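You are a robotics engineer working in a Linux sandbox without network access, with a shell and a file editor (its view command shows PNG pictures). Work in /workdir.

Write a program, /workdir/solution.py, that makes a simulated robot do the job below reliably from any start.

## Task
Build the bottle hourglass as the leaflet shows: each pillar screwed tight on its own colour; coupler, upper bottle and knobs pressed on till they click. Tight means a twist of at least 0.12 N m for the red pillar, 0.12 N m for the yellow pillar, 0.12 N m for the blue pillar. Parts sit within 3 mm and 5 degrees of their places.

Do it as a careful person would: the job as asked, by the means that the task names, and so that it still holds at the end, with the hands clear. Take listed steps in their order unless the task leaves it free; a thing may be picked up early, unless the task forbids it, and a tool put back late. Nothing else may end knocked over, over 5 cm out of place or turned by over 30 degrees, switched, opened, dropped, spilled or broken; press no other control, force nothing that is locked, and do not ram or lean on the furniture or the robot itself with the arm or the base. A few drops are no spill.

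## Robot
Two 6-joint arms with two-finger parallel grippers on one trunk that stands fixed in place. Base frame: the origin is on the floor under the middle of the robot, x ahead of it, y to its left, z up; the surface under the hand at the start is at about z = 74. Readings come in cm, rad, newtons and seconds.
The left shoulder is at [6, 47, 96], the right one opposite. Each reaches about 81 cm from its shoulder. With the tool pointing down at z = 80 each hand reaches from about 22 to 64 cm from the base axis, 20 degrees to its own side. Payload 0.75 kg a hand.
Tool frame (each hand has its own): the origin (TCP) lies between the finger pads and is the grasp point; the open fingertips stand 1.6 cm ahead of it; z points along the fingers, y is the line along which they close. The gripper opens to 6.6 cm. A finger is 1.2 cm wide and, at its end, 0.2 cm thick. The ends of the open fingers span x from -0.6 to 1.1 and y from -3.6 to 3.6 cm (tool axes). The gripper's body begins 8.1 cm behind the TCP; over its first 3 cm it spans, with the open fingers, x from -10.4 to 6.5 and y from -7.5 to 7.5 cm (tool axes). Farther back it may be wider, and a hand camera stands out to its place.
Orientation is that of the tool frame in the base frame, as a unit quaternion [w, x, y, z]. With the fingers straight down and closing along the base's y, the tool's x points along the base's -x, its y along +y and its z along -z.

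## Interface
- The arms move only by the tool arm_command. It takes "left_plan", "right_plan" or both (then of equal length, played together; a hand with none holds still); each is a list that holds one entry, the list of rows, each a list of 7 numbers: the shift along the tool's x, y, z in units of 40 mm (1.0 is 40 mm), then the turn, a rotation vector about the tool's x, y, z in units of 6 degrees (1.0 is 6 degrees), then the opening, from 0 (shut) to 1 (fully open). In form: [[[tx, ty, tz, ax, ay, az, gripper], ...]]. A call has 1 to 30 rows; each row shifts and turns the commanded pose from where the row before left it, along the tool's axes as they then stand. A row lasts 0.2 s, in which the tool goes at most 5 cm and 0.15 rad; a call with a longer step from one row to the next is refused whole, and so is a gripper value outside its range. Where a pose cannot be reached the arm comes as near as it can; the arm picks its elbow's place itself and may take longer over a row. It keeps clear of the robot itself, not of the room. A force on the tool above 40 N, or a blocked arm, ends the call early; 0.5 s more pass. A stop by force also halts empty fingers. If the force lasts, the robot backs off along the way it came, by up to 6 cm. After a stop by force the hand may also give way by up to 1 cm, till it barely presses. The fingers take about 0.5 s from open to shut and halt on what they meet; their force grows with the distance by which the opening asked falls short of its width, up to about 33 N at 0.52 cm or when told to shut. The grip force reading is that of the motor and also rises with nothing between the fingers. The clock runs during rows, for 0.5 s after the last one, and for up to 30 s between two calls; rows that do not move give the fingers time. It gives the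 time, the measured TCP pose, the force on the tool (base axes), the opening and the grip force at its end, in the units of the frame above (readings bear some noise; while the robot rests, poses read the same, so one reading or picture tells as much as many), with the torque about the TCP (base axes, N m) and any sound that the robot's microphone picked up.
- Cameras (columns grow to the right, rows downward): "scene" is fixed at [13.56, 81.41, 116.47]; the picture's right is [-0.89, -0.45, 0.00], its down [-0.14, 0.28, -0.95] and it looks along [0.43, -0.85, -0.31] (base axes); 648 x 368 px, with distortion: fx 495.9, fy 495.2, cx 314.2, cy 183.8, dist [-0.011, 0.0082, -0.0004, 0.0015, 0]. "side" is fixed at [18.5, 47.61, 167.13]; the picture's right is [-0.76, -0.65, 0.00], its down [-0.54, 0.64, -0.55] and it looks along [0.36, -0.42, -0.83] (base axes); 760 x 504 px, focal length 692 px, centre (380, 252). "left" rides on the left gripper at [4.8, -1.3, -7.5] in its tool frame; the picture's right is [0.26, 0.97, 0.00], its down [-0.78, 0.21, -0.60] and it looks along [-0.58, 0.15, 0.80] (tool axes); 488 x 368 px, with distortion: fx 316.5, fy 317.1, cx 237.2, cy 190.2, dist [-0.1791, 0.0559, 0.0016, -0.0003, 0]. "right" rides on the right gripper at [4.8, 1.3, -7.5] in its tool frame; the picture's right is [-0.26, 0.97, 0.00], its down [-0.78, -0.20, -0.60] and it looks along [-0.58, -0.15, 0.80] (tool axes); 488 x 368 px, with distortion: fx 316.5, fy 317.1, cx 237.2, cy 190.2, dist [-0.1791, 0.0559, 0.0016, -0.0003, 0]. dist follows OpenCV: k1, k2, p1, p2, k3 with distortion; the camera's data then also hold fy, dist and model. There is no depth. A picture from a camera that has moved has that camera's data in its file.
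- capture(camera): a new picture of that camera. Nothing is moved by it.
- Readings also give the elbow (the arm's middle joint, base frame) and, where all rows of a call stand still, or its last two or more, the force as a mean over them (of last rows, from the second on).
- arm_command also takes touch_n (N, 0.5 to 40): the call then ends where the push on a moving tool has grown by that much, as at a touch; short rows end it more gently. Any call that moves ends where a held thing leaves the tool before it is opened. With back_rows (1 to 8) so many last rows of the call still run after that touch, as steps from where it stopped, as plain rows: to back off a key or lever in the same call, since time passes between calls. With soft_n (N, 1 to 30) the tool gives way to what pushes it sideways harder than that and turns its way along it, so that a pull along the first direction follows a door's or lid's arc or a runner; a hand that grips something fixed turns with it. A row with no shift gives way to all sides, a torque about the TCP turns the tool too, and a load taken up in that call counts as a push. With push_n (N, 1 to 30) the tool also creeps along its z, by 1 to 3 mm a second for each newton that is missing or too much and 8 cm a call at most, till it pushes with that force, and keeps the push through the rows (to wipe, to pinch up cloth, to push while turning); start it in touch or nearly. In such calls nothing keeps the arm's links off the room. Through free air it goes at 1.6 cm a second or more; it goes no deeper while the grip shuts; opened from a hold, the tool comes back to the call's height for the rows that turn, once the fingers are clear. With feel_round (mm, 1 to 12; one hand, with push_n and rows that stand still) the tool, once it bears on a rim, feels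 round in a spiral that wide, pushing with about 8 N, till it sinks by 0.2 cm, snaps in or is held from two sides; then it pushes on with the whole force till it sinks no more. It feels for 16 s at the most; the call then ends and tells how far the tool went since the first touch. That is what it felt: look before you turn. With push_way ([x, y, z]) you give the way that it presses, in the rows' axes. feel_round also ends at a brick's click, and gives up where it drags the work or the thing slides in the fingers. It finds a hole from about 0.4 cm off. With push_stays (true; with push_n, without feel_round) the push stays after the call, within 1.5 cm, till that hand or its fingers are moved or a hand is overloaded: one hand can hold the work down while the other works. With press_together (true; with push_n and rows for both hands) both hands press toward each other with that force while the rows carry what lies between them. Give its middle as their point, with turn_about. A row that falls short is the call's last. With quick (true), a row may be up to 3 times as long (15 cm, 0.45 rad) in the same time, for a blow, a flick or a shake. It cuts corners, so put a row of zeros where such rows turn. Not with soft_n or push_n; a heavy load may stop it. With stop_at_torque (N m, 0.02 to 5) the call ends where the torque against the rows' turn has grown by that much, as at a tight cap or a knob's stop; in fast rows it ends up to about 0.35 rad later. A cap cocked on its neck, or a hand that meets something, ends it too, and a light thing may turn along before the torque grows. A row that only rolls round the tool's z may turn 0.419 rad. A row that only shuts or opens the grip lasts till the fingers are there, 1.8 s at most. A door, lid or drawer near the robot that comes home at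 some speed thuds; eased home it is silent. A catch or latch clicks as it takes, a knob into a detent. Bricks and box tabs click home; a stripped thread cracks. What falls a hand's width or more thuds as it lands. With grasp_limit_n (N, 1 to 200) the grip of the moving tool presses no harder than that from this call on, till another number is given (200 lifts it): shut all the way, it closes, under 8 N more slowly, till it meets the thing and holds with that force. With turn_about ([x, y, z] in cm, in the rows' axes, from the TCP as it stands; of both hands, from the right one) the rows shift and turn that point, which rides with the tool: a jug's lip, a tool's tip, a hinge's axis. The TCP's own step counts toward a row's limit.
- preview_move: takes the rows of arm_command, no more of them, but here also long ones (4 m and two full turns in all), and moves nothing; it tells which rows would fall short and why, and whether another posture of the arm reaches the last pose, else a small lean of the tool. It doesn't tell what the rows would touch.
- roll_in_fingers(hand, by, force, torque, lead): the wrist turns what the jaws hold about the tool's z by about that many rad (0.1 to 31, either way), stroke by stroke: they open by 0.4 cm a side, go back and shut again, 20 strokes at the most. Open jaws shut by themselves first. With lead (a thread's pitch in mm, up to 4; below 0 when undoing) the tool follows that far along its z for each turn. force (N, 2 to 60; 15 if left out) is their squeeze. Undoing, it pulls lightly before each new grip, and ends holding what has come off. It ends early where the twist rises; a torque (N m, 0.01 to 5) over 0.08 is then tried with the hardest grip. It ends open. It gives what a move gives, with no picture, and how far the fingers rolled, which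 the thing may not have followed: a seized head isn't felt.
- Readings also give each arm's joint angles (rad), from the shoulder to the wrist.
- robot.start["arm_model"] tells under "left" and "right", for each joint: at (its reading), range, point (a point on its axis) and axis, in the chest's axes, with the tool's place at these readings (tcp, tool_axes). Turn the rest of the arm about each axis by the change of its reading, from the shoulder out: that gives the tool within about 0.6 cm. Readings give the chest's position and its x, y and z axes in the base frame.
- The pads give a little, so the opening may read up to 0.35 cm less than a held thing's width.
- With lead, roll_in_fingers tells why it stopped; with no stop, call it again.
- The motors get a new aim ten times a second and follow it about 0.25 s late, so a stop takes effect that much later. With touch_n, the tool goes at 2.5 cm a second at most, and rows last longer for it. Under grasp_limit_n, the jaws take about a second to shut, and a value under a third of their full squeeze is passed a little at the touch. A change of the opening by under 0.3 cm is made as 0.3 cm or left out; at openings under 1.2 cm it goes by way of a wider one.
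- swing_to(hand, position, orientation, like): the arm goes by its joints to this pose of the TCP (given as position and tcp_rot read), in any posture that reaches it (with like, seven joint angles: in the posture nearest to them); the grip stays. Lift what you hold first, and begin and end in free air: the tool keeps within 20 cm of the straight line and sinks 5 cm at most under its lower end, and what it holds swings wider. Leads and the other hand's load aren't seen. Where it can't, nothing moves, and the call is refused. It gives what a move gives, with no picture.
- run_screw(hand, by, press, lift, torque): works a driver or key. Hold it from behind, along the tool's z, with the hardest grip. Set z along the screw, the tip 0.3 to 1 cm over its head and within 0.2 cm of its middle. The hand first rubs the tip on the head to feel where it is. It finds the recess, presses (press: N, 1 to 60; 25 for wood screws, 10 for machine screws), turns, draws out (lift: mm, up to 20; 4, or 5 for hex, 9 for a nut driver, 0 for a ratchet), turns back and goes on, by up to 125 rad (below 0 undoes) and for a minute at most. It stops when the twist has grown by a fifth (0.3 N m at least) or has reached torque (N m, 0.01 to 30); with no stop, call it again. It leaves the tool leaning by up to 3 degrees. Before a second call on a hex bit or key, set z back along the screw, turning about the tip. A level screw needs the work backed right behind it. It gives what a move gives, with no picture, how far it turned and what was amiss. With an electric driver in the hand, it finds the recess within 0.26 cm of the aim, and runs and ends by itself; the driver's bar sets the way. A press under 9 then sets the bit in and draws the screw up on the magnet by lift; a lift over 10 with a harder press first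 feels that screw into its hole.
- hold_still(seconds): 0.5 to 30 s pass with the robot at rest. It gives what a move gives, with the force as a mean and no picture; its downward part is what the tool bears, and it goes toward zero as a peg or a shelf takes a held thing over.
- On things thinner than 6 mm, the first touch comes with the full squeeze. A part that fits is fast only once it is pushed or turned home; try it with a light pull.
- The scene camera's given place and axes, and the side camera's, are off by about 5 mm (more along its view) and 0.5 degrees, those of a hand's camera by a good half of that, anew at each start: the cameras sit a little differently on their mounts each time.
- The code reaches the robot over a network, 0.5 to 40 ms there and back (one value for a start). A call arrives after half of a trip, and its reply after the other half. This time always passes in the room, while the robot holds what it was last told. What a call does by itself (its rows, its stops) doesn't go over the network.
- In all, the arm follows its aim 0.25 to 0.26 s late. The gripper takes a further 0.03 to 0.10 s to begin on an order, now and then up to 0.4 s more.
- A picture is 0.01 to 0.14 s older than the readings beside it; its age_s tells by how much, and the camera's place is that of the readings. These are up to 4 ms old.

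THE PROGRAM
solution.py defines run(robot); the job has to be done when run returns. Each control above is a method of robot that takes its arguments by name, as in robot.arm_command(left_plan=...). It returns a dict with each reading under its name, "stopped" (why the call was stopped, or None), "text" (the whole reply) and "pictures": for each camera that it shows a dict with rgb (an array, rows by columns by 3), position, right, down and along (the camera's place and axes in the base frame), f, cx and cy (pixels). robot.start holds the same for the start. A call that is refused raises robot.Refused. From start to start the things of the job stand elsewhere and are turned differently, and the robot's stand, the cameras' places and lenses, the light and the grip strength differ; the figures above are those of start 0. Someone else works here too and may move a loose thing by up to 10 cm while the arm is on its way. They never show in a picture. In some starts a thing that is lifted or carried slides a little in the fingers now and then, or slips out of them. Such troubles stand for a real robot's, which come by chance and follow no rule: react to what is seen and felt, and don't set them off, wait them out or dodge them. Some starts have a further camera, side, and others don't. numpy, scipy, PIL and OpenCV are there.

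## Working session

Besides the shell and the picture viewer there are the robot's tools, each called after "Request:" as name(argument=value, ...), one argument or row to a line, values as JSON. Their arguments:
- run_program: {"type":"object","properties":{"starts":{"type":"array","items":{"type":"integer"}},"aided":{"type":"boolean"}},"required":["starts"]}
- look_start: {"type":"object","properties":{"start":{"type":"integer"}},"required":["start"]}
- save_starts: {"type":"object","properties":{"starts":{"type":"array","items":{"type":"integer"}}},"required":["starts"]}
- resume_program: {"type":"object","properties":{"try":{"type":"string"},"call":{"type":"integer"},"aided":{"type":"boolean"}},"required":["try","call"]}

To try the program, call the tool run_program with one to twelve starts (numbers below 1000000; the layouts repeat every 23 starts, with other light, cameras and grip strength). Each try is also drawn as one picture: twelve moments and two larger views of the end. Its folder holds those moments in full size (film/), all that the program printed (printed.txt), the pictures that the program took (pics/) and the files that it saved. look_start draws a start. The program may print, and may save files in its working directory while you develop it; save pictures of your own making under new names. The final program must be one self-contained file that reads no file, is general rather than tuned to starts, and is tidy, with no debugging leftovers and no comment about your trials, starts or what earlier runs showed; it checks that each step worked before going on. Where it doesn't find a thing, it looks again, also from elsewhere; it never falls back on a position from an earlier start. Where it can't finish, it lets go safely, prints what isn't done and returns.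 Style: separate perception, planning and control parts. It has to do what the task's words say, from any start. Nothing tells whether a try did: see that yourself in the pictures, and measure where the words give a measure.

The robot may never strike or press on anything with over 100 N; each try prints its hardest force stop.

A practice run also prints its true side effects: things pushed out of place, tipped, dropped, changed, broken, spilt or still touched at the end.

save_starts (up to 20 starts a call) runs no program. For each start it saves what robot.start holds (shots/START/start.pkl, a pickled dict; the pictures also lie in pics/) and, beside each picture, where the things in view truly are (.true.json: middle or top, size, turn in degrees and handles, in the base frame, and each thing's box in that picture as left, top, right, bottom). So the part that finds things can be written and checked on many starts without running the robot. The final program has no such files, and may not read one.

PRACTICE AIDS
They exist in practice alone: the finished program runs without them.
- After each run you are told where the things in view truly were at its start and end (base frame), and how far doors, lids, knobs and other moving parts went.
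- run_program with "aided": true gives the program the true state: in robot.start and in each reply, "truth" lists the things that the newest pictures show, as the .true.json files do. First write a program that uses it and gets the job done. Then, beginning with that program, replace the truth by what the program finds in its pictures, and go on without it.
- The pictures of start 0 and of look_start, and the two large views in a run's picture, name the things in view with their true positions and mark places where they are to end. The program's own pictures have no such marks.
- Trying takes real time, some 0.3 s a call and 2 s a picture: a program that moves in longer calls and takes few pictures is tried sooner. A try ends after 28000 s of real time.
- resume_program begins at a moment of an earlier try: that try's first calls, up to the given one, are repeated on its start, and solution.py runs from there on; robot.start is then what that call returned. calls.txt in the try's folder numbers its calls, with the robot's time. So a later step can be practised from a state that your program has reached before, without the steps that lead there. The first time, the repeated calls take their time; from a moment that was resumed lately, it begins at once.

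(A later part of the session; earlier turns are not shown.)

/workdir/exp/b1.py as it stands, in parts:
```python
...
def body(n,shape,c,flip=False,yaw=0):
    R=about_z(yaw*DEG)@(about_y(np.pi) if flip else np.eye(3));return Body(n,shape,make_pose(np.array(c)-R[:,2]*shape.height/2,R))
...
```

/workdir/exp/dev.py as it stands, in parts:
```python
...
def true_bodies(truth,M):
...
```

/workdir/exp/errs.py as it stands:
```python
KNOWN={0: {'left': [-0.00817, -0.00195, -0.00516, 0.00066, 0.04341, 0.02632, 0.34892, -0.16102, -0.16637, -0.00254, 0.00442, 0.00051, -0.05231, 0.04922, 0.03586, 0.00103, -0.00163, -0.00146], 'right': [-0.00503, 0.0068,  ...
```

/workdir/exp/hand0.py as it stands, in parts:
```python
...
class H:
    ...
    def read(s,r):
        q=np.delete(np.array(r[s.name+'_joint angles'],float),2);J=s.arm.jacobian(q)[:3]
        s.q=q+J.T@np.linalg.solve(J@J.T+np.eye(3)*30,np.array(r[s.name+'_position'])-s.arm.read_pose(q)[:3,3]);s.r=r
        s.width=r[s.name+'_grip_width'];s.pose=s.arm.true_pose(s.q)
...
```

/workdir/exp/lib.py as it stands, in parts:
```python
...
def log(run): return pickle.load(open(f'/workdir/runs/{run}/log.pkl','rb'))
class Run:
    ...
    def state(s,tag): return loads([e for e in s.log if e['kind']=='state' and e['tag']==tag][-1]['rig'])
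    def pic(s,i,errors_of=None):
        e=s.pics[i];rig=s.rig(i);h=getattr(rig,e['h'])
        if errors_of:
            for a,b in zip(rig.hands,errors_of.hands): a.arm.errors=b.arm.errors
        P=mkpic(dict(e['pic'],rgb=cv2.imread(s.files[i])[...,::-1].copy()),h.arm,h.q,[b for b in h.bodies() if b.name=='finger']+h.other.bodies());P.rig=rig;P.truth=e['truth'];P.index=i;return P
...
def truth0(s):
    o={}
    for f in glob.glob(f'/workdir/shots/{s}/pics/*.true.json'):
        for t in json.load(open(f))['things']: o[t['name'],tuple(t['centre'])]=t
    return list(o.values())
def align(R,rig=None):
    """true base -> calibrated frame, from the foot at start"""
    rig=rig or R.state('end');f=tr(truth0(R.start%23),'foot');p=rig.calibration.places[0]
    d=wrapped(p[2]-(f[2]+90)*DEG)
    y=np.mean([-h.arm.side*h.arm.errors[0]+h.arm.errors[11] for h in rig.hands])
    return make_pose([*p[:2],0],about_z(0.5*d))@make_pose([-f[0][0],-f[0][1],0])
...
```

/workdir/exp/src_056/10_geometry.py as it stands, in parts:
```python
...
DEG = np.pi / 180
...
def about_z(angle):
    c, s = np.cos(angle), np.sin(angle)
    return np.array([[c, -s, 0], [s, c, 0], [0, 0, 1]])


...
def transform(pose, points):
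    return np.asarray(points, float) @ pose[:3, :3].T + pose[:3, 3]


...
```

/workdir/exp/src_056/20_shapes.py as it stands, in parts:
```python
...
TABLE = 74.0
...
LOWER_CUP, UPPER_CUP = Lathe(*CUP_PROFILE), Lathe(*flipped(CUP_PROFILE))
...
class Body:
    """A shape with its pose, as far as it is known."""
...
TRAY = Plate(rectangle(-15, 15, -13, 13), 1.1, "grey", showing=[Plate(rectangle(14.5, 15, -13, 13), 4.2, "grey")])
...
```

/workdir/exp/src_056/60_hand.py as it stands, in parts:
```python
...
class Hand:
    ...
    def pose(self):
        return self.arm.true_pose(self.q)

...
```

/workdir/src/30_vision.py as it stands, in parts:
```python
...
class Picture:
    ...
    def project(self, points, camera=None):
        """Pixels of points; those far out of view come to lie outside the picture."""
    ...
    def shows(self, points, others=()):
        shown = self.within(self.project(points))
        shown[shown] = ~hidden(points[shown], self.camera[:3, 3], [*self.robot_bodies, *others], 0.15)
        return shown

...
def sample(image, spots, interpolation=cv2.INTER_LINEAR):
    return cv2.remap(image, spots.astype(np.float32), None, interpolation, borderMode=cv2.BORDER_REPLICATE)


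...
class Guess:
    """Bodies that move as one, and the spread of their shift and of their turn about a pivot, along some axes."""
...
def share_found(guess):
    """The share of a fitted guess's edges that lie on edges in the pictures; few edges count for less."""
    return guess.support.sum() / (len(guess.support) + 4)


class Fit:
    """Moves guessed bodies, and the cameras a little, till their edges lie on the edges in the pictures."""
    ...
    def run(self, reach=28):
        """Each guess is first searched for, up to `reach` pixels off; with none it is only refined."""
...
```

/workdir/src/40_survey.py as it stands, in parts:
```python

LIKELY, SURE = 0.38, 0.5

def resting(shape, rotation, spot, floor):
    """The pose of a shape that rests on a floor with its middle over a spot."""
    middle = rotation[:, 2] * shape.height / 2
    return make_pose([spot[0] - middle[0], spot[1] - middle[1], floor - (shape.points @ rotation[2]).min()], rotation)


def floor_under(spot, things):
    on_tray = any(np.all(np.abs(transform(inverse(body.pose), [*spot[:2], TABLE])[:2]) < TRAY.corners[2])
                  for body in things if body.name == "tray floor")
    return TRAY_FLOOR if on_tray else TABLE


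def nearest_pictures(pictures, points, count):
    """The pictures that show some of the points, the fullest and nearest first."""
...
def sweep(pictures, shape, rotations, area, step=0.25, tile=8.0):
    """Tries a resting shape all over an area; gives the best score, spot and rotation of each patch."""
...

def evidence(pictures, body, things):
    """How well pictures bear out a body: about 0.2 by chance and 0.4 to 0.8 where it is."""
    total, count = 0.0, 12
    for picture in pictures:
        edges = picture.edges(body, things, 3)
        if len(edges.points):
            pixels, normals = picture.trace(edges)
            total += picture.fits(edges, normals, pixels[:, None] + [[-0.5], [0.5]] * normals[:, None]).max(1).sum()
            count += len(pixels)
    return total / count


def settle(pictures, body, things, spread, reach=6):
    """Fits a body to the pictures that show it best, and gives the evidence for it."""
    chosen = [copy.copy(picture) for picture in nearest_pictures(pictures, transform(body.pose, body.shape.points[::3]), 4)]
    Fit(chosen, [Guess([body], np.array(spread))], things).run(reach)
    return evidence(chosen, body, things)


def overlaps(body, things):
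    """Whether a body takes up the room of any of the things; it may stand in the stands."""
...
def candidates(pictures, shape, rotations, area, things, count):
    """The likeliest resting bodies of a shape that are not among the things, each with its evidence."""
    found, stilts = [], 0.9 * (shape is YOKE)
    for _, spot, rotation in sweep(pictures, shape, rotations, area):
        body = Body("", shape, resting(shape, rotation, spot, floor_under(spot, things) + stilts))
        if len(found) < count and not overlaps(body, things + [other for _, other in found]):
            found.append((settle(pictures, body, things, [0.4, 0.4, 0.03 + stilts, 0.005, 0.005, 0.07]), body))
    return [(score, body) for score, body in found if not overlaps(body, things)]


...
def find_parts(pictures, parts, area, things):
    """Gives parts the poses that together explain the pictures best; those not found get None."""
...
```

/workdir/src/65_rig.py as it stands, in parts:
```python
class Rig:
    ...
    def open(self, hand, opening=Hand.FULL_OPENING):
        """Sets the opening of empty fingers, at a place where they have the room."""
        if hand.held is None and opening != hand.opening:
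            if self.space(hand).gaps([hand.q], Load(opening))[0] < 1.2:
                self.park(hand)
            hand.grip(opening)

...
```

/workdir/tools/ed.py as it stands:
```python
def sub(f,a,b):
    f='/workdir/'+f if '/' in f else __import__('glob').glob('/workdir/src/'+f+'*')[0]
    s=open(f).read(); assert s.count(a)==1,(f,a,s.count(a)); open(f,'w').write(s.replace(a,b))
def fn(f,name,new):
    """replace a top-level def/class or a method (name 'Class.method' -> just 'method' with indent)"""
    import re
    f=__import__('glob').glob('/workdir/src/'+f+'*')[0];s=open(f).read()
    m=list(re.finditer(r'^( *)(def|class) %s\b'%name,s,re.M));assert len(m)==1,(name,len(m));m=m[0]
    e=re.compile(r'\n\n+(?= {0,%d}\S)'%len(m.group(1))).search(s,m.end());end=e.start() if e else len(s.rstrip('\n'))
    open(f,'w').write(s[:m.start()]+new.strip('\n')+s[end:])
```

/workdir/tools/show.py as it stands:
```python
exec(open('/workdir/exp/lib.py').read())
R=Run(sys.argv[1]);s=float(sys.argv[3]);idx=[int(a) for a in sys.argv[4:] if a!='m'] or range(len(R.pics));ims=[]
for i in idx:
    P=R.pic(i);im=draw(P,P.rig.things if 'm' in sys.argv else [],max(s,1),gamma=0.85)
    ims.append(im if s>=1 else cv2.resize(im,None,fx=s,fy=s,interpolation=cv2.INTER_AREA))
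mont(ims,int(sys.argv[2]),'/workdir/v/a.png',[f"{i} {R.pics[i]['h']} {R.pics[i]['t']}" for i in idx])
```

```bash
cd /workdir && cat src/60_hand.py; cat exp/lib.py
```

```text
# ======================================================================================
# Control
# ======================================================================================

class Setback(Exception):
    """A move did not go as planned; the step that made it may be tried again."""


class NoWay(Setback):
    """A move was not begun, since no free way was found for it."""


class Refusal(Setback):
    """The robot did not take a move."""


class JointPlay:
    """How the soft joints trail their aims: they sag, and friction holds them within a band."""

    STIFFNESS = np.array([80, 250, 230, 55, 72, 20])
    # Per joint, in mrad: a constant, the sag per N m, the friction and its rise per N m; then a
    # further constant and friction that hold only round the present posture.
    TYPICAL = np.array([[0, 0, 4.8, 0, 0, 0], [0, 2.92, 2.8, 1.37, 0, 0], [0, 2.5, 5, 1, 0, 0],
                        [0, 25, 2.4, 4, 0, 0], [1, 7, 2.5, 2, 0, 0], [0, 0, 4.3, 0, 0, 0]]) / 1000
    SPREAD = np.array([[1, 1, 2, 1, 1, 1.5], [2, 0.3, 2, 0.3, 2, 1.5], [2, 0.4, 2.5, 0.4, 2, 1.5],
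                       [1, 15, 1, 4, 5, 3], [2, 3, 1, 2, 3, 2], [1, 1, 1.5, 1, 2, 2]]) / 1000
    NOISE = np.array([1.5, 1.8, 2, 5, 4, 5]) / 1000

    def __init__(self, arm):
        self.arm = arm
        self.terms = self.TYPICAL.copy()
        self.covariance = np.array([np.diag(row ** 2) for row in self.SPREAD])

    def features(self, q, way, exerted=0):
        torques, ones = self.arm.gravity_torques(q), np.ones(6)
        return np.c_[ones, torques, -way, -way * np.abs(torques - exerted), ones, -way]

    def aim_for(self, q, way, force=(0, 0, 0)):
        """The aim that brings the joints to q, moving this way, with the hand exerting a force."""
        exerted = self.arm.jacobian(q)[:3].T @ force / 100
        return q - np.sum(self.features(q, way, exerted) * self.terms, axis=1) + exerted / self.STIFFNESS

    def learn(self, q, aim, runs):
        """Takes in the end of a free move, with the signed lengths of the joints' last runs."""
        kept = np.r_[np.ones(4), np.full(2, 0.97 * np.exp(-np.abs(runs).max()))]
        self.terms *= kept
        for j, features in enumerate(self.features(q, np.sign(runs))):
            covariance = self.covariance[j] * np.outer(kept, kept) + np.diag((1 - kept ** 2) * self.SPREAD[j] ** 2)
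            surprise, spread = q[j] - aim[j] - features @ self.terms[j], covariance @ features
            noise = self.NOISE[j] ** 2 + (0.008 * np.exp(-abs(runs[j]) / 0.005)) ** 2 + (surprise / 4) ** 2
            self.terms[j] += spread * surprise / (features @ spread + noise)
            self.covariance[j] = covariance - np.outer(spread, spread) / (features @ spread + noise)


class Hand:
    """Moves one hand to true poses, making up for its arm's sag and friction."""

    FULL_OPENING = 6.6

    def __init__(self, robot, name, start):
        self.robot, self.name = robot, name
        self.arm = ArmModel(name, start)
        self.play = JointPlay(self.arm)
        self.opening = self.FULL_OPENING
        self.way = np.zeros(6)
        self.other = self.held = self.hold = None
        self.gripped, self.way_out, self.heard = 0.0, [], ""
        self.take_readings(start)
        self.aim = self.play.aim_for(self.q, self.way)
        self.goal = self.q

    @property
    def pose(self):
        return self.arm.true_pose(self.q)

    @property
    def load(self):
        if self.held is None:
            return Load(self.opening)
        return Load(self.width, self.held.shape, self.hold, max(tilt_of(self.held.pose), self.held.lean) + 0.1)

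    @property
    def clicked(self):
        return "snap" in self.heard or "click" in self.heard

    def bodies(self):
        return self.arm.bodies(self.q, self.width)

    def take_readings(self, reply):
        """The position reading is finer than the joint readings and is used to sharpen them."""
        q = np.delete(np.array(reply[self.name + "_joint angles"], float), 2)
        jacobian = self.arm.jacobian(q)[:3]
        miss = np.array(reply[self.name + "_position"]) - self.arm.read_pose(q)[:3, 3]
        self.q = q + jacobian.T @ np.linalg.solve(jacobian @ jacobian.T + 30 * np.eye(3), miss)
        self.width = reply[self.name + "_grip_width"]
        self.force = np.array(reply[self.name + "_wrist_force"])
        self.twist = reply[self.name + "_wrist_torque"][2]
        self.reply = reply
        if self.held is not None:
            self.held.pose = self.pose @ self.hold

    def call(self, control, **arguments):
        try:
            self.take_readings(control(**arguments))
        except self.robot.Refused as refusal:
            raise Refusal(f"the {self.name} arm refused a move: {refusal}") from refusal
        self.other.take_readings(self.reply)
        self.heard += str(self.reply.get("heard", ""))
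        if self.reply["stopped"]:
            for hand in (self, self.other):
                hand.aim = hand.goal = hand.q
        for hand in (self, self.other):
            if hand.held is not None and hand.width < max(hand.gripped - 0.6, 0.4 * hand.gripped):
                lost, hand.held = hand.held, None
                lost.pose = resting(lost.shape, np.eye(3), lost.middle, TABLE)
                raise Setback(f"the {lost.name} slipped out of the fingers")
        if self.reply["stopped"]:
            raise Setback(f"the {self.name} arm was {self.reply['stopped']}")
        if "out of reach" in self.reply["text"]:
            self.aim, self.goal = self.play.aim_for(self.q, self.way), self.q
            raise Setback(f"the {self.name} arm fell short")

    def play_aims(self, aims, **options):
        """Sends joint aims as rows, one each."""
        for first in range(0, len(aims), 30):
            rows = []
            for aim in aims[first:first + 30]:
                step = inverse(self.arm.read_pose(self.aim)) @ self.arm.read_pose(aim)
                rows.append([*step[:3, 3] / 4, *turn_vector(step[:3, :3]) / (6 * DEG),
                             self.opening / self.FULL_OPENING])
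                self.aim = aim
            self.call(self.robot.arm_command, **{self.name + "_plan": [np.array(rows).tolist()]}, **options)

    def swing(self, q):
        """Goes to a posture by the joints, in free air; where the robot finds no way itself, it is led by rows."""
        travel = q - self.q
        aim = self.play.aim_for(q, np.sign(travel))
        pose = self.arm.read_pose(aim)
        order = dict(hand=self.name, position=pose[:3, 3].tolist(), like=np.insert(aim, 2, 0).tolist(),
                     orientation=np.roll(Rotation.from_matrix(pose[:3, :3]).as_quat(), 1).tolist())
        try:
            self.call(self.robot.swing_to, **order)
        except Refusal:
            self.play_aims(self.paced(list(np.linspace(self.aim, aim, 20)), 3.0))
            with contextlib.suppress(Refusal):
                self.call(self.robot.swing_to, **order)
        self.aim, self.goal, self.way = aim, q, np.sign(travel)
        if np.abs(self.q - q)[[0, 1, 2, 4]].max() > 0.12:
            self.aim, self.goal = self.arm.nearest_reading(pose, self.q), self.q
            raise Setback(f"the {self.name} arm did not reach its posture")
        self.play.learn(self.q, self.aim, travel)

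    def follow(self, postures, pace=2.5, force=None):
        """Goes through postures at a pace in cm a row; a move without force teaches the model of the play."""
        aims, last, run = [self.aim], self.q, np.zeros(6)
        for q in postures:
            way = np.where(np.abs(q - last) > 0.001, np.sign(q - last), self.way)
            run = np.where(way == self.way, run, 0) + np.abs(q - last)
            self.way, last = way, q
            aims.append(self.play.aim_for(q, way, np.zeros(3) if force is None else force))
        self.play_aims(self.paced(aims, pace))
        self.goal = postures[-1]
        if force is None:
            self.play.learn(self.q, self.aim, self.way * run)

    def paced(self, aims, pace):
        """Spreads a chain of aims over rows that keep to the pace."""
        poses = [self.arm.read_pose(aim) for aim in aims]
        steps = [difference(b, a) for a, b in zip(poses, poses[1:])]
        rows = [max(np.linalg.norm(s[:3]) / pace, np.linalg.norm(s[3:]) / 0.11,
                    np.abs(b - a).max() / 0.2, 0.01) for s, a, b in zip(steps, aims, aims[1:])]
        times = np.r_[0, np.cumsum(rows)]
        ticks = np.linspace(0, times[-1], int(np.ceil(times[-1])) + 1)[1:]
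        return list(np.array([np.interp(ticks, times, column) for column in np.transpose(aims)]).T)

    def move(self, *poses, **options):
        """Goes along straight lines through poses."""
        postures = self.arm.line(self.goal, poses, 0.3)
        if postures is None:
            raise Setback(f"the {self.name} arm cannot follow the line")
        self.follow(postures, **options)

    def poses_at(self, postures, motion=np.eye(4)):
        return [motion @ self.arm.true_pose(q) for q in postures]

    def go_in(self, way_out, motion=np.eye(4)):
        """Enters a tight spot backwards along the postures of a way out, which has moved by a motion."""
        self.way_out = self.poses_at(way_out, motion)
        self.move(*self.way_out[::-1], pace=1.0)

    def withdraw(self):
        """Leaves a tight spot by the way that was laid down for it."""
        if self.way_out:
            nearest = np.argmin([np.linalg.norm(pose[:3, 3] - self.pose[:3, 3]) for pose in self.way_out])
            offset = self.pose @ inverse(self.way_out[nearest])
            self.goal = self.q
            self.move(*[offset @ pose for pose in self.way_out[min(nearest + 1, len(self.way_out) - 1):]], pace=1.0)
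            self.way_out = []

    def home_in(self, pose, tolerance):
        """Corrects the hand's place, if need be twice."""
        for _ in range(2):
            if np.linalg.norm((self.pose - pose)[:3, 3]) > tolerance:
                self.goal = self.q
                self.move(pose, pace=0.6)

    def stirring(self, point):
        """The slight turn about a point of the hand that keeps all joints running while it sinks by 1 cm.

        A joint that barely moves sticks, and the hand then neither finds its way nor gives.
        """
        jacobian = self.arm.jacobian(self.q)
        jacobian[:3] += np.cross(jacobian[3:].T, self.pose[:3, :3] @ point).T
        turns = np.array(list(itertools.product(*np.outer([0.03, 0.03, 0.06], np.linspace(-1, 1, 7)))))
        runs = np.c_[np.tile(-UP, (len(turns), 1)), turns] @ np.linalg.inv(jacobian).T
        doubts = np.linalg.norm(jacobian[:2], axis=0) * 0.004 * np.exp(-np.abs(runs) / 0.01)
        return turns[np.argmin(np.sum(doubts ** 2, axis=1) + turns ** 2 @ [0.8, 0.8, 0.2])]

    def land(self, pose, point, depth):
        """Brings a point of the hand straight down through its place at a pose, and on by a depth.

        It halts just over that place and, if it has strayed, comes down anew.
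        """
        spot, stir = transform(pose, point), self.stirring(point)
        poses = [shifted(turned_about(pose, spot, turn(stir * min(drop, 0.2))), -drop * UP)
                 for drop in (-0.85, -0.55, -0.22, 0.1, depth)]
        for left in reversed(range(5)):
            for stretch, pace in ((poses[:1], 0.8), (poses[1:3], 0.4)):
                self.goal = self.q
                self.move(*stretch, pace=pace)
            stray = (transform(self.pose, point) - spot) * [1, 1, 0]
            say('land', stray, transform(self.pose, point)[2] - spot[2])
            if np.linalg.norm(stray) < 0.09 or not left:
                break
            poses = [shifted(pose, -0.4 * stray) for pose in poses]
        self.move(*poses[3:], pace=0.5, force=np.zeros(3))

    def work_in(self, pose, point, force, sway):
        """Pushes down at a pose with a force, swaying about a point of the hand."""
        spot, stir = transform(pose, point), self.stirring(point)
        self.goal = self.q
        self.move(*[turned_about(pose, spot, turn(stir * sway * side)) for side in (-1, 1, 0)], pace=0.5, force=-force * UP)

    def push(self, pose, force):
        """Pushes straight down at a pose with a force."""
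        q = self.arm.nearest_reading(inverse(self.arm.stand(self.arm.errors)) @ pose, self.q) - self.arm.errors[:6]
        self.way = np.clip(self.arm.jacobian(q)[:3].T @ (-force * UP) / 30, -1, 1)
        self.play_aims(self.paced([self.aim, self.play.aim_for(q, self.way, -force * UP)], 0.4))
        self.goal = self.q

    def relax(self):
        """Lets the joints' aims go back to where the hand stands."""
        self.way, self.goal = np.zeros(6), self.q
        self.play_aims(self.paced([self.aim, self.play.aim_for(self.q, self.way)], 0.8))

    def roll(self, angles):
        """Turns the wrist about the fingers' direction, by one angle a row."""
        self.play_aims([self.aim - np.r_[np.zeros(5), self.arm.side * angle] for angle in np.cumsum(angles)])
        self.goal = np.r_[self.goal[:5], self.q[5]]

    def roll_to(self, angle):
        """Turns the wrist to an angle from its middle."""
        way = angle + self.arm.side * self.aim[5]
        count = int(abs(way) / 0.4) + 1
        self.roll(np.full(count, way / count))

    def grip(self, opening, limit=200):
        self.opening = float(np.clip(opening, 0, self.FULL_OPENING))
        self.play_aims([self.aim] * (3 if limit > 100 else 5), grasp_limit_n=limit)

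    def shoot(self):
        data = self.robot.capture(camera=self.name)["pictures"][self.name]
        fingers = [body for body in self.bodies() if body.name == "finger"]
        return Picture(data, self.arm, self.q, fingers + self.other.bodies())
import glob,pickle,sys,json,os,time
for _f in sorted(glob.glob('/workdir/src/[0-8]*.py'))+['/workdir/exp/dev.py']: exec(compile(open(_f).read(),_f,'exec'))
sys.path.insert(0,'/workdir/tools'); from mont import mont
def load_start(s): return pickle.load(open(f'/workdir/shots/{s}/start.pkl','rb'))
def proj(pic,Pc):
    x=Pc[...,0]/Pc[...,2];y=Pc[...,1]/Pc[...,2];k1,k2,p1,p2,_=pic.get('dist',np.zeros(5));r=x*x+y*y;f=1+k1*r+k2*r*r
    return np.stack([pic['f']*(x*f+2*p1*x*y+p2*(r+2*x*x))+pic['cx'],pic.get('fy',pic['f'])*(y*f+p1*(r+2*y*y)+2*p2*x*y)+pic['cy']],-1)
def plane(P,o,ex,ey,xr,yr,ppc,step=1,gamma=0.65):
    xs=np.arange(xr[0],xr[1],1/ppc);ys=np.arange(yr[1],yr[0],-1/ppc);uv=P.project(o+xs[None,:,None]*ex+ys[:,None,None]*ey).astype(np.float32)
    im=cv2.remap(np.ascontiguousarray(P.raw[...,::-1]),uv[...,0],uv[...,1],cv2.INTER_CUBIC);im=(255*(im/255.)**gamma).astype(np.uint8);ov=im.copy()
    for x in np.arange(np.ceil(xr[0]/step)*step,xr[1],step):
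        u=int(round((x-xr[0])*ppc));cv2.line(ov,(u,0),(u,2000),(255,255,0),1);cv2.putText(im,'%g'%x,(u+2,12),0,0.35,(0,0,255),1)
    for y in np.arange(np.ceil(yr[0]/step)*step,yr[1],step):
        u=int(round((yr[1]-y)*ppc));cv2.line(ov,(0,u),(2000,u),(255,255,0),1);cv2.putText(im,'%g'%y,(2,u-2),0,0.35,(0,0,255),1)
    return cv2.addWeighted(im,0.8,ov,0.2,0)
exec(open('/workdir/exp/errs.py').read())
def arms(s):
    st=load_start(s);A={h:ArmModel(h,st) for h in('left','right')}
    for h in A: A[h].errors=np.array(KNOWN[s][h])
    return A
def mkpic(data,arm,q,rb=()):
    P=Picture(data,arm,q,list(rb));P.raw=data['rgb'];return P
def pic004(name,A):
    p=json.load(open(f'/workdir/runs/004_start0/pics/{name}.json'));p['rgb']=cv2.imread(f'/workdir/runs/004_start0/pics/{name}.png')[...,::-1].copy()
    a=A[name.split('_')[1]];C=camera_pose(p);q=min(a.readings_for(C@inverse(a.mount)),key=lambda q:abs(q[3])+0.3*abs(q[5]))
    return mkpic(p,a,q)
def draw(P,bodies,scale=2,others=None,flip=True,crop=None,step=4.0,gamma=0.8):
    im=cv2.resize((255*(np.clip(P.raw,0,255)/255.)**gamma).astype(np.uint8)[...,::-1],None,fx=scale,fy=scale,interpolation=cv2.INTER_CUBIC)
    for b in bodies:
        if isinstance(b.shape,Convex): continue
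        e=P.edges(b,bodies if others is None else others,step)
        for u in P.project(e.points): cv2.circle(im,tuple(np.round(((u+0.5)*scale-0.5)*8).astype(int).tolist()),int(3+1.5*scale),(0,255,0),-1,cv2.LINE_AA,3)
    if crop is not None:
        c=np.round(P.project(crop[0])*scale).astype(int);h=int(crop[1]*scale*P.focal[0]/np.linalg.norm(crop[0]-P.camera[:3,3]))
        im=cv2.getRectSubPix(im,(2*h,2*h),tuple(c.astype(float)))
        if len(crop)>2: im=cv2.resize(im,(crop[2],crop[2]),interpolation=cv2.INTER_AREA)
    return np.ascontiguousarray(im[::-1,::-1]) if flip and P.camera[2,1]>0 else im
def log(run): return pickle.load(open(f'/workdir/runs/{run}/log.pkl','rb'))
class Run:
    def __init__(s,name):
        s.name=name=os.path.basename(glob.glob('/workdir/runs/'+name)[-1]);s.log=read_log(name);s.pics=[e for e in s.log if e['kind']=='pic'];s.start=int(name.split('start')[1])
        s.files=[f for f in sorted(glob.glob(f'/workdir/runs/{name}/pics/*.png'),key=lambda f:int(os.path.basename(f).split('_')[0])) if not os.path.basename(f).startswith('000_') and 'scene' not in f and 'side' not in f][-len(s.pics):]
    def rig(s,i): return loads(s.pics[i]['rig'])
    def state(s,tag): return loads([e for e in s.log if e['kind']=='state' and e['tag']==tag][-1]['rig'])
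    def pic(s,i,errors_of=None):
        e=s.pics[i];rig=s.rig(i);h=getattr(rig,e['h'])
        if errors_of:
            for a,b in zip(rig.hands,errors_of.hands): a.arm.errors=b.arm.errors
        P=mkpic(dict(e['pic'],rgb=cv2.imread(s.files[i])[...,::-1].copy()),h.arm,h.q,[b for b in h.bodies() if b.name=='finger']+h.other.bodies());P.rig=rig;P.truth=e['truth'];P.index=i;return P
    def says(s):
        for e in s.log:
            if e['kind']=='say': print('%6.1f'%e['t'],e['text'])
def truth0(s):
    o={}
    for f in glob.glob(f'/workdir/shots/{s}/pics/*.true.json'):
        for t in json.load(open(f))['things']: o[t['name'],tuple(t['centre'])]=t
    return list(o.values())
def align(R,rig=None):
    """true base -> calibrated frame, from the foot at start"""
    rig=rig or R.state('end');f=tr(truth0(R.start%23),'foot');p=rig.calibration.places[0]
    d=wrapped(p[2]-(f[2]+90)*DEG)
    y=np.mean([-h.arm.side*h.arm.errors[0]+h.arm.errors[11] for h in rig.hands])
    return make_pose([*p[:2],0],about_z(0.5*d))@make_pose([-f[0][0],-f[0][1],0])
SURVEYS=['024_start0','024_start8']+['025_start%d'%s for s in (26,28,37,39,40,19,21,1,2,11)]
def call_of(run,t):
    import re
    L=[l for l in open(f'/workdir/runs/{run}/calls.txt')]
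    return L
def limiting(space,q,load):
    g=[(float(Space(space.arm,[b]).gaps([q],load,False)[0]),b.name) for b in space.bodies]+[(float(Space(space.arm,ROOM[1:]).gaps([q],load)[0]),'table')]
    g=min(g);return '%s %.1f'%(g[1][:10],g[0])
```

```bash
cd /workdir && cat exp/m5.py; echo ------; cat exp/m1.py; echo -----; cat exp/k6.py; echo ----; cat tools/ed.py go.sh final.sh; cat exp/dev.py | head -120; cat exp/g1.py exp/tail.py
```

```text
# survey regression on recorded runs
exec(open('/workdir/exp/lib.py').read())
for d in sorted(glob.glob('/workdir/runs/'+sys.argv[1])):
    R=Run(os.path.basename(d));t=[e for e in R.log if e['kind']=='state' and e['tag']=='surveyed'][0]['t'];S=R.state('surveyed')
    hs=[p['h'][0] for p in R.pics if p['t']<=t];k=''.join(hs).index('rl')+1
    T=true_bodies(truth0(R.start%23),align(R,S));out=[]
    for h in S.hands:
        P=[R.pic(i) for i in range(k,len(hs)) if hs[i]==h.name[0]][:9];side=h.arm.side
        parts=[p for p in S.parts if p.side==side]
        for p in parts: p.pose=None
        find_parts(P,parts,[(31,71),sorted((2*side,50*side))],S.things)
        for p in parts:
            if p.pose is None: out.append(p.name+' MISSING');continue
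            e=min([np.linalg.norm(b.middle-p.middle) for b in T if b.shape is p.shape or {b.shape,p.shape}=={LOWER_CUP,UPPER_CUP}] or [99]);ev=settle(P,Body('',p.shape,p.pose),[b for b in S.things if b is not p],[.1,.1,.1,.01,.01,.01])
            if e>1.3: out.append('%s WRONG %.1f (%.2f)'%(p.name,e,ev))
            elif p.shape in(COUPLER,COLLAR): out.append('%s %.2f'%(p.name[:3],ev))
    print(R.name,*out,flush=True)
------
exec(open('/workdir/exp/lib.py').read())
for run,i in (('056_start123',109),('056_start134',117)):
    R=Run(run);P=R.pic(i);rig=P.rig;hand=rig.right;part=hand.held
    grip,space=Grip(inverse(hand.hold),hand.width,part.grips[0].opening),rig.space(hand,alone=True)
    st=seating_stance(space,part,grip,rig.foot)
    hand.shoot=lambda:P;DEV.rig=rig;say=lambda *a:None
    sight_frame(rig,hand)
    planned=hand.arm.true_pose(st.q);motion=onto(planned@hand.hold,shifted(rig.foot.pose@part.seat,0*UP),part.shape)
    print(difference(motion@planned,planned))
    print('plan q4',np.array(st.loaded)[::2,3],'\nq5',np.array(st.loaded)[::2,4])
    qs=hand.arm.line(hand.goal,hand.poses_at(st.loaded,motion)[::-1],0.3)
    for q in qs[::2]: print(limiting(space.solid,q,hand.load),' z%.0f'%hand.arm.true_pose(q)[2,3],q[3:],end=';')
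    print()
-----
exec(open('/workdir/exp/k4.py').read().split("def job")[0])
def job(s):
    rig=world(s);o=[];f=tr(truth0(s),'foot');rig.foot.pose=make_pose([*f[0][:2],74],rig.foot.pose[:3,:3])
    goal=foot_path(rig.foot,rig.things,rig.left.arm.shoulder)[-1];rig.foot.pose[:2,3]=goal;o.append(goal.round(1))
    for p in rig.parts:
        h=rig.hand_for(p)
        if p.pose is None: o.append(p.name[:4]+'?')
        else:
            t=time.time();T=plan_transfer(rig.space(h,[p],alone=True),p,rig.foot);tl=round(tilt_of(p.pose)/DEG)
            if T is None or T.rest is not None or T.merit<0.3: o.append('%s%s%s:%s'%(p.name[:5],'(%d)'%tl*(tl>5),p.middle[:2].round(0),'NONE' if T is None else '%.2f/%.2f'%(T.stance.merit,T.merit)+('' if T.rest is None else ' REST %.0fs'%(time.time()-t))))
        p.pose=rig.foot.pose@p.seat;rig.frame.append(p)
        try:
            if p.shape is KNOB: way_onto(rig.space(h,alone=True),p,rig.foot,[0],(85,75,65,55),0.6)
            elif p in rig.loose:
                hand,holder=rig.hands;way=way_to_knurl(rig.space(hand,alone=True),p)
                swept=[b for roll in np.linspace(-2.8,2.8,8) for b in hand.arm.bodies(way[0]+np.eye(6)[5]*roll,3.6)]
                way_onto(Space(holder.arm,rig.space(holder,alone=True).bodies+swept+hand.arm.bodies(way[-1],3.6)),rig.foot,rig.foot,(2.5,4,5),(30,36,27))
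        except NoWay as e: o.append('!!'+p.name+':'+str(e)[-30:])
    return s,o
if __name__=='__main__':
    with Pool(2) as P:
        for s,o in P.imap(job,[int(a) for a in sys.argv[1:]] or range(23)): print(s,*o,flush=True)
----
def sub(f,a,b):
    f='/workdir/'+f if '/' in f else __import__('glob').glob('/workdir/src/'+f+'*')[0]
    s=open(f).read(); assert s.count(a)==1,(f,a,s.count(a)); open(f,'w').write(s.replace(a,b))
def fn(f,name,new):
    """replace a top-level def/class or a method (name 'Class.method' -> just 'method' with indent)"""
    import re
    f=__import__('glob').glob('/workdir/src/'+f+'*')[0];s=open(f).read()
    m=list(re.finditer(r'^( *)(def|class) %s\b'%name,s,re.M));assert len(m)==1,(name,len(m));m=m[0]
    e=re.compile(r'\n\n+(?= {0,%d}\S)'%len(m.group(1))).search(s,m.end());end=e.start() if e else len(s.rstrip('\n'))
    open(f,'w').write(s[:m.start()]+new.strip('\n')+s[end:])
#!/bin/bash
cd /workdir; cat src/[0-8]* exp/dev.py exp/g1.py exp/tail.py > solution.py; echo "UNTIL='$1'" >> solution.py; python -c "import solution"
#!/bin/bash
cd /workdir; cat src/[0-9]* | grep -v -E '^\s*(if .*: )?say\(' > solution.py; python -c "import solution" && grep -c say solution.py; wc -l solution.py


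import pickle,io,os,traceback,time
np.set_printoptions(precision=2,suppress=True,linewidth=200)
class DEV: rig=None;robot=None;f=None;npic=0;names=None
def _names():
    if DEV.names is None:
        N={}
        for k,v in list(globals().items()):
            if isinstance(v,(Lathe,Plate,Convex)): N['S:'+k]=v
        for k,v in PILLARS.items(): N['P:'+k]=v
        for k,sd in (('FRAME_TRAY',1),('BOTTLE_TRAY',-1)):
            for i,b in enumerate(TRAY_FITTINGS[sd]): N['T:%s%d'%(k,i)]=b.shape
        for k,v in list(globals().items()):
            if isinstance(v,type) and v.__module__==Hand.__module__: N['C:'+k]=v
        N['U']=Rig.UNSEEN;DEV.names=N
    return DEV.names
class _P(pickle.Pickler):
    def persistent_id(s,o):
        if o is DEV.robot and o is not None: return 'robot'
        if isinstance(o,Gripper): return 'G:%d'%o.side
        return s.ids.get(id(o))
class _U(pickle.Unpickler):
    def persistent_load(s,k):
        if k=='robot': return DEV.robot
        if k[:2]=='G:': return Gripper(int(k[2:]))
        return _names()[k]
def dumps(o):
    b=io.BytesIO();p=_P(b);p.ids={id(v):k for k,v in _names().items()};p.dump(o);return b.getvalue()
Rig.setbacks=0
def loads(b): return _U(io.BytesIO(b)).load()
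def note(**e):
    if DEV.f is None: DEV.f=open('log.pkl','wb')
    pickle.dump(e,DEV.f);DEV.f.flush()
def say(*a): note(kind='say',text=' '.join(str(x) for x in a),t=DEV.rig.left.reply['t'] if DEV.rig else 0)
_call=Hand.call
def _logged(self,control,**a):
    try: _call(self,control,**a)
    except Setback as e: say('SETBACK',e);raise
    finally:
        self.reply={k:v for k,v in self.reply.items() if k not in('pictures','truth','arm_model')};self.other.reply=self.reply
        note(kind='swing' if 'position' in a else 'rows',h=self.name,q=self.q,qc=self.q if 'position' in a else self.aim,goal=self.goal,pose=self.pose,r=self.reply)
Hand.call=_logged
_shoot=Hand.shoot
def _shot(self):
    cap=self.robot.capture;got={}
    class Spy:
        Refused=self.robot.Refused
        def capture(s,**a): got.update(cap(**a));return got
    r,self.robot=self.robot,Spy()
    try: P=_shoot(self)
    finally: self.robot=r
    P.index=DEV.npic;P.truth=DEV.truth=got.get('truth');d=got['pictures'][self.name]
    for h in DEV.rig.hands: h.reply={k:v for k,v in h.reply.items() if k not in('pictures','truth','arm_model')}
    note(kind='pic',index=DEV.npic,h=self.name,t=self.reply['t'],pic={k:v for k,v in d.items() if k!='rgb'},truth=got.get('truth'),rig=dumps(DEV.rig));DEV.npic+=1
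    return P
Hand.shoot=_shot
_init=Rig.__init__
def _rinit(self,robot):
    DEV.robot=robot;_init(self,robot);DEV.rig=self
Rig.__init__=_rinit
def checkpoint(tag,obj=None): note(kind='state',tag=tag,t=DEV.rig.left.reply['t'],rig=dumps(DEV.rig),obj=dumps(obj))
def read_log(run):
    f=open(f'/workdir/runs/{run}/log.pkl','rb');o=[]
    while True:
        try: o.append(pickle.load(f))
        except EOFError: return o
def restore(robot,run):
    DEV.robot=robot;e=[e for e in read_log(run) if 'rig' in e and e['t']<=robot.start['t']+0.01][-1]
    rig=DEV.rig=loads(e['rig'])
    for h in rig.hands: h.take_readings(robot.start)
    print('restored',e['kind'],e.get('tag'),e['t'],robot.start['t']);return rig
def tr(truth,name,near=None):
    c=[t for t in truth or [] if name in t['name']]
    if near is not None: c.sort(key=lambda t:np.linalg.norm(np.array(t['centre'])-near))
    return c and (np.array(c[0]['centre']),c[0]['tilt'],c[0]['yaw'])
def true_bodies(truth,M):
    B=[]
    for t in truth:
        n=t['name'];c=np.array(t['centre'],float);R=about_z((t["yaw"]-90*(3<t["tilt"]<177))*DEG)@about_y(t["tilt"]*DEG)
        sh=PILLARS[n.split()[0]] if 'pillar' in n else {'hourglass foot':FOOT,'brass collar':COLLAR,'three-armed yoke':YOKE,'cork cup':LOWER_CUP if t['tilt']<90 else UPPER_CUP,'sand-filled mini bottle':SAND_BOTTLE,'ball knob':KNOB,'neck coupler':COUPLER,'empty mini bottle':EMPTY_BOTTLE}[n]
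        if sh is UPPER_CUP: R=R@about_y(np.pi)
        if sh in(FOOT,YOKE): R=R@about_z(np.pi/2)
        if sh is YOKE: c=c-1.3*R[:,0]
        b=Body(n,sh,M@make_pose(c-R[:,2]*sh.height/2,R));b.tilted=R[2,2]<0.99;B.append(b)
    return B
def truth0(s):
    import glob,json
    o={}
    for f in glob.glob(f'/workdir/shots/{s}/pics/*.true.json'):
        for t in json.load(open(f))['things']: o[t['name'],tuple(t['centre'])]=t
    return list(o.values())
def alignment(rig,start):
    f=tr(truth0(start%23),'foot');p=rig.calibration.places[0];d=wrapped(p[2]-(f[2]+90)*DEG)
    return make_pose([*p[:2],0],about_z(0.5*d))@make_pose([-f[0][0],-f[0][1],0])
def guarded(f):
    def run(robot):
        try: f(robot)
        except Exception as e:
            tb=traceback.format_exc();say('EXC',tb[-420:].replace('\n',' / '))
        say('cpu',time.process_time());checkpoint('end')
    return run
def restore_at(robot,run):
    rig=restore(robot,run)
    for e in read_log(run):
        if 'r' in e and e['r']['t']<=robot.start['t']+0.05: h=getattr(rig,e['h']);h.aim,h.goal=e['qc'],e['goal']
    return rig
def report(rig,tag):
    t=DEV.robot.capture(camera='scene').get('truth') or [];note(kind='capture')
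    f=tr(t,'foot');say('TRUTH',tag,f,[(x['name'][:8],(np.array(x['centre'])-f[0]).round(2).tolist(),x['tilt'])+(x['yaw']-f[2],)*('pillar' in x['name']) for x in t if f and np.linalg.norm(np.array(x['centre'])[:2]-f[0][:2])<8 and 'foot' not in x['name'] and (tag=='all' or any(w in x['name'] for w in tag.split()[:2] if len(w)>2))])
def resume(robot):
    import glob
    DEV.robot=robot;C=[]
    for d in sorted(glob.glob('/workdir/runs/*'))[::-1]:
        if not os.path.exists(d+'/log.pkl') or int(os.path.basename(d)[:3])<28: continue
        try: L=read_log(os.path.basename(d))
        except Exception: continue
        for e in L:
            if e['kind']=='state' and abs(e['t']-robot.start['t'])<2.5 and e['tag']!='end':
                rig=loads(e['rig']);C.append((max(np.abs(np.delete(robot.start[h.name+'_joint angles'],2)-h.q).max() for h in rig.hands),len(C),d,e['tag'],rig))
def run(robot):
    rig,tag=resume(robot) if robot.start['t']>5 else (Rig(robot),'start')
    rig.setbacks=0;rig.loose={p for p in rig.loose if p.shape not in(COUPLER,EMPTY_BOTTLE)}
    weak=globals().get('WEAK') and int(robot.start['left_position'][0]*100)%WEAK==0;say('weak',weak)
    for p in rig.parts:
        if p.clicks and weak: p.force=5.5
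    S=[('start',None),('surveyed',lambda:(persist(rig,look_round),say('missing',[p.name for p in rig.parts if p.pose is None]))),('calibrated',lambda:(persist(rig,place_foot),say('foot',rig.foot.pose[:2,3],np.array(rig.calibration.surprises).round(0))))]
    for p in rig.parts:
        S+=[('mounted '+p.name,lambda p=p:(persist(rig,fit_up_to,p),report(rig,p.name)))]
    S+=[('clear',lambda:(persist(rig,clear_hands),report(rig,'all')))]
    tag=tag.replace('tight','mounted')
    for name,f in S[[n for n,_ in S].index(tag)+1:]:
        f();checkpoint(name)
        if name==globals().get('UNTIL'): break
run=guarded(run)
run=guarded(run)
```

```bash
cd /workdir && cp -r src exp/src_057b && cat > /tmp/e1.py <<'EOF'
exec(open('/workdir/tools/ed.py').read())
s=open('/workdir/src/40_survey.py').read()
a=s.index('def evidence');b=s.index('def settle')
s=s[:a]+s[b:]
open('/workdir/src/40_survey.py','w').write(s)
fn('40','settle','''
def settle(pictures, body, things, spread, reach=6):
    """Fits a body to the pictures that show it best, and gives the share of its edges found."""
    chosen = [copy.copy(picture) for picture in nearest_pictures(pictures, transform(body.pose, body.shape.points[::3]), 4)]
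    guess = Guess([body], np.array(spread))
    Fit(chosen, [guess], things).run(reach)
    return share_found(guess)
''')
sub('40','LIKELY, SURE = 0.38, 0.5','LIKELY, SURE = 0.42, 0.57')
sub('40','each with its evidence','each with its score')
EOF
python /tmp/e1.py; cat > exp/m5.py <<'EOF'
# survey regression on recorded runs
import os; os.environ['OMP_NUM_THREADS']='1'; os.environ['OPENBLAS_NUM_THREADS']='1'
exec(open('/workdir/exp/lib.py').read())
cv2.setNumThreads(1)
from multiprocessing import Pool
def job(d):
    R=Run(os.path.basename(d));t=[e for e in R.log if e['kind']=='state' and e['tag']=='surveyed'][0]['t'];S=R.state('surveyed')
    hs=[p['h'][0] for p in R.pics if p['t']<=t];k=''.join(hs).index('rl')+1
    T=true_bodies(truth0(R.start%23),align(R,S));out=[]
    for h in S.hands:
        P=[R.pic(i) for i in range(k,len(hs)) if hs[i]==h.name[0]][:9];side=h.arm.side
        parts=[p for p in S.parts if p.side==side]
        for p in parts: p.pose=None
        fl=[b for b in S.trays if b.name=='tray floor' and b.pose[1,3]*side>0]
        if fl: out.append('tray %.2f'%settle(P,Body('tray',TRAY,fl[0].pose),[b for b in S.things if b not in S.trays],[0.5,0.5,0.03,0.002,0.002,0.05]))
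        find_parts(P,parts,[(31,71),sorted((2*side,50*side))],S.things);low=1
        for p in parts:
            if p.pose is None: out.append(p.name+' MISSING');continue
            e=min([np.linalg.norm(b.middle-p.middle) for b in T if b.shape is p.shape or {b.shape,p.shape}=={LOWER_CUP,UPPER_CUP}] or [99]);ev=settle(P,Body('',p.shape,p.pose),[b for b in S.things if b is not p],[.1,.1,.1,.01,.01,.01])
            if e>1.3: out.append('%s WRONG %.1f (%.2f)'%(p.name,e,ev))
            elif ev<0.57: out.append('%s %.2f'%(p.name[:5],ev))
    return R.name,out
if __name__=='__main__':
    with Pool(2) as P:
        for n,o in P.imap(job,sorted(glob.glob('/workdir/runs/'+sys.argv[1]))): print(n,*o,flush=True)
EOF
time python exp/m5.py '05[567]*'
```

```text
055_start101 tray 0.79 tray 0.79
055_start102 tray 0.71 tray 0.83
055_start103 tray 0.75 tray 0.75
055_start105 tray 0.74 tray 0.68
055_start106 tray 0.70 tray 0.82
055_start107 tray 0.83 tray 0.84
056_start115 tray 0.75 tray 0.73
056_start117 tray 0.77 tray 0.86
056_start118 tray 0.80 tray 0.87
056_start119 tray 0.67 tray 0.78
056_start123 tray 0.76 tray 0.79
056_start127 tray 0.69 tray 0.78
056_start134 tray 0.73 tray 0.74
056_start136 tray 0.74 tray 0.74
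057_start231 tray 0.73 tray 0.82
057_start235 tray 0.82 tray 0.72
057_start236 tray 0.87
057_start237 tray 0.71 tray 0.74
057_start246 tray 0.65 tray 0.77 sand  0.57
057_start247 tray 0.77 tray 0.77
057_start248 tray 0.65 tray 0.88
057_start250 tray 0.79 tray 0.76
057_start252 tray 0.80 tray 0.76
real	3m53.974s
user	7m28.945s
sys	0m0.880s
```

```bash
cd /workdir && cat > exp/n1.py <<'EOF'
exec(open('/workdir/exp/lib.py').read())
R=Run('057_start236');t=[e for e in R.log if e['kind']=='state' and e['tag']=='surveyed'][0]['t'];S=R.state('surveyed')
print([b.pose[:3,3] for b in S.trays if b.name=='tray floor'])
hs=[p['h'][0] for p in R.pics if p['t']<=t];k=''.join(hs).index('rl')+1;print(''.join(hs))
for h in S.hands:
    I=[i for i in range(k,len(hs)) if hs[i]==h.name[0]]
    for a in range(0,len(I),9):
        P=[R.pic(i) for i in I[a:a+9]];side=h.arm.side
        turns = [about_z(angle * DEG) for angle in range(-21, 22, 3)];o=[]
        for sc, spot, rotation in sweep(P, TRAY, turns, [(46, 62), sorted((8 * side, 40 * side))], 0.5)[:3]:
            tray = Body("tray", TRAY, resting(TRAY, rotation, spot, TABLE))
            score = [settle(P, tray, [S.foot], [0.5, 0.5, 0.03, 0.002, 0.002, 0.05]) for _ in range(2)][-1]
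            o.append((round(float(sc),2),spot,round(float(score),2)))
        print(h.name,I[a],o)
EOF
python exp/n1.py; python tools/show.py 057_start236 3 0.8 14 15 16 17 18 19 m >/dev/null; ls v | head
```

```text
[array([ 53.26, -26.33,  73.89])]
lllllllrrrrrrrlllllllllllllllllllllllllllrrrrrrrrr
left 14 [(0.22, array([55.75, 24.25]), 0.47), (0.19, array([52.25, 24.75]), 0.34), (0.18, array([55.75, 19.75]), 0.32)]
left 23 [(0.23, array([54.75, 24.25]), 0.48), (0.22, array([54.25, 21.75]), 0.3), (0.2, array([54.25, 17.25]), 0.29)]
left 32 [(0.21, array([55.75, 24.75]), 0.54), (0.17, array([54.75, 23.75]), 0.51), (0.17, array([52.75, 24.75]), 0.39)]
right 41 [(0.47, array([ 52.75, -26.25]), 0.88), (0.37, array([ 50.25, -25.25]), 0.61), (0.27, array([ 54.25, -26.75]), 0.88)]
a.png
b.png
bottle.png
c.png
collar.png
coupler.png
cup.png
knob.png
new.txt
new1.txt
```

View /workdir/v/a.png

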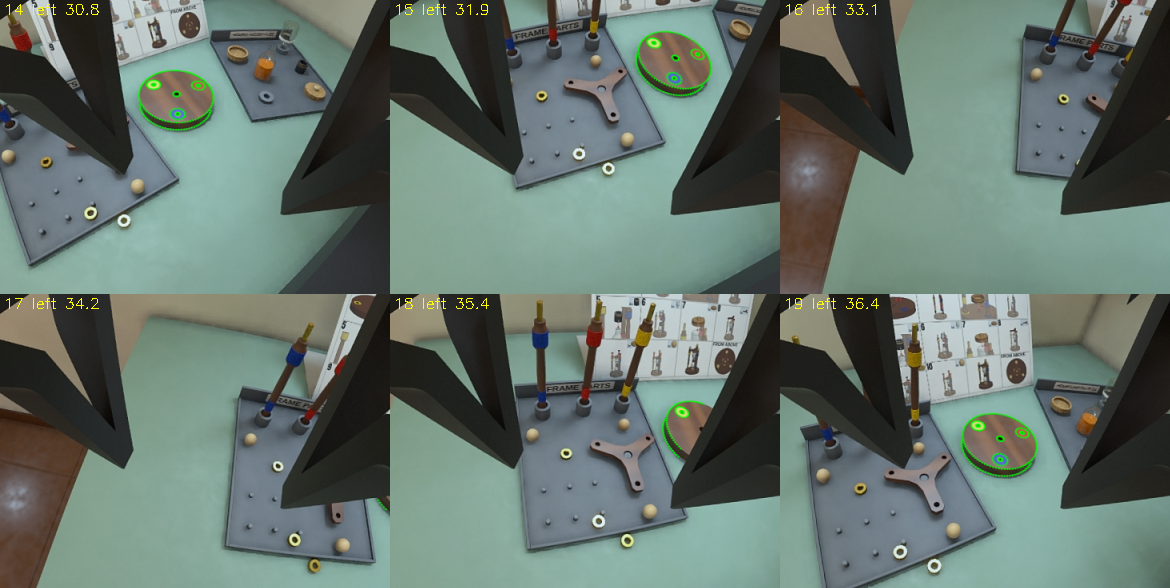

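```bash
cd /workdir && cat > exp/n2.py <<'EOF'
exec(open('/workdir/exp/lib.py').read())
for d in sorted(glob.glob('/workdir/runs/05[567]*')):
    R=Run(os.path.basename(d));t=[e for e in R.log if e['kind']=='state' and e['tag']=='surveyed'][0]['t'];S=R.state('surveyed')
    hs=[p['h'][0] for p in R.pics if p['t']<=t];k=''.join(hs).index('rl')+1;o=[]
    for h in S.hands:
        side=h.arm.side;P=[R.pic(i) for i in range(k,len(hs)) if hs[i]==h.name[0]][:9]
        pts=np.array([[x,y*side,74.6] for x in range(46,62) for y in range(18,32)],float);C=[]
        for p in P:
            ok=p.shows(pts)
            if ok.any(): C.append(sample(p.rgb,p.project(pts[ok])[None])[0])
        C=np.log(np.vstack(C)+8);o.append('%s %5.2f %5.2f %3d'%(h.name[0],np.median(C[:,0]-C[:,1]),np.median(C[:,2]-C[:,1]),np.exp(np.median(C[:,1]))))
    print(R.start,*o,end=' | ' if R.start%2 else '\n')
EOF
python exp/n2.py
```

```text
101 l -0.01 -0.01 123 r -0.03  0.02 128 | 102 l -0.00 -0.00 134 r -0.07  0.04 141
103 l -0.04  0.03 111 r -0.06  0.03 138 | 105 l  0.03 -0.03 141 r  0.01 -0.00 129 | 106 l  0.02 -0.02 139 r -0.01  0.04 140
107 l  0.01  0.00 157 r -0.03  0.03 134 | 115 l  0.02 -0.04 131 r -0.01 -0.01 130 | 117 l  0.01 -0.04 129 r -0.00  0.01 146 | 118 l  0.02 -0.03 136 r  0.00 -0.03 133
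119 l  0.07 -0.02 113 r -0.02  0.02 124 | 123 l  0.03  0.00 138 r -0.02  0.02 137 | 127 l  0.02 -0.02 146 r  0.08 -0.04 140 | 134 l  0.02 -0.02 140 r  0.01 -0.02 145
136 l  0.01 -0.00 152 r -0.07  0.05 127
231 l -0.00  0.01 157 r -0.02  0.02 159 | 235 l  0.02 -0.02 124 r  0.03  0.00 123 | 236 l -0.13  0.09 116 r -0.01  0.02 108
237 l  0.02 -0.05 163 r -0.01 -0.09 166 | 246 l  0.03  0.00 123 r -0.02  0.04 129
247 l -0.01 -0.02 138 r  0.03 -0.00 111 | 248 l  0.02  0.00 122 r  0.03  0.05 117
250 l  0.04 -0.04 129 r  0.03 -0.02 120
252 l -0.00 -0.00 144 r -0.02  0.02 126
```

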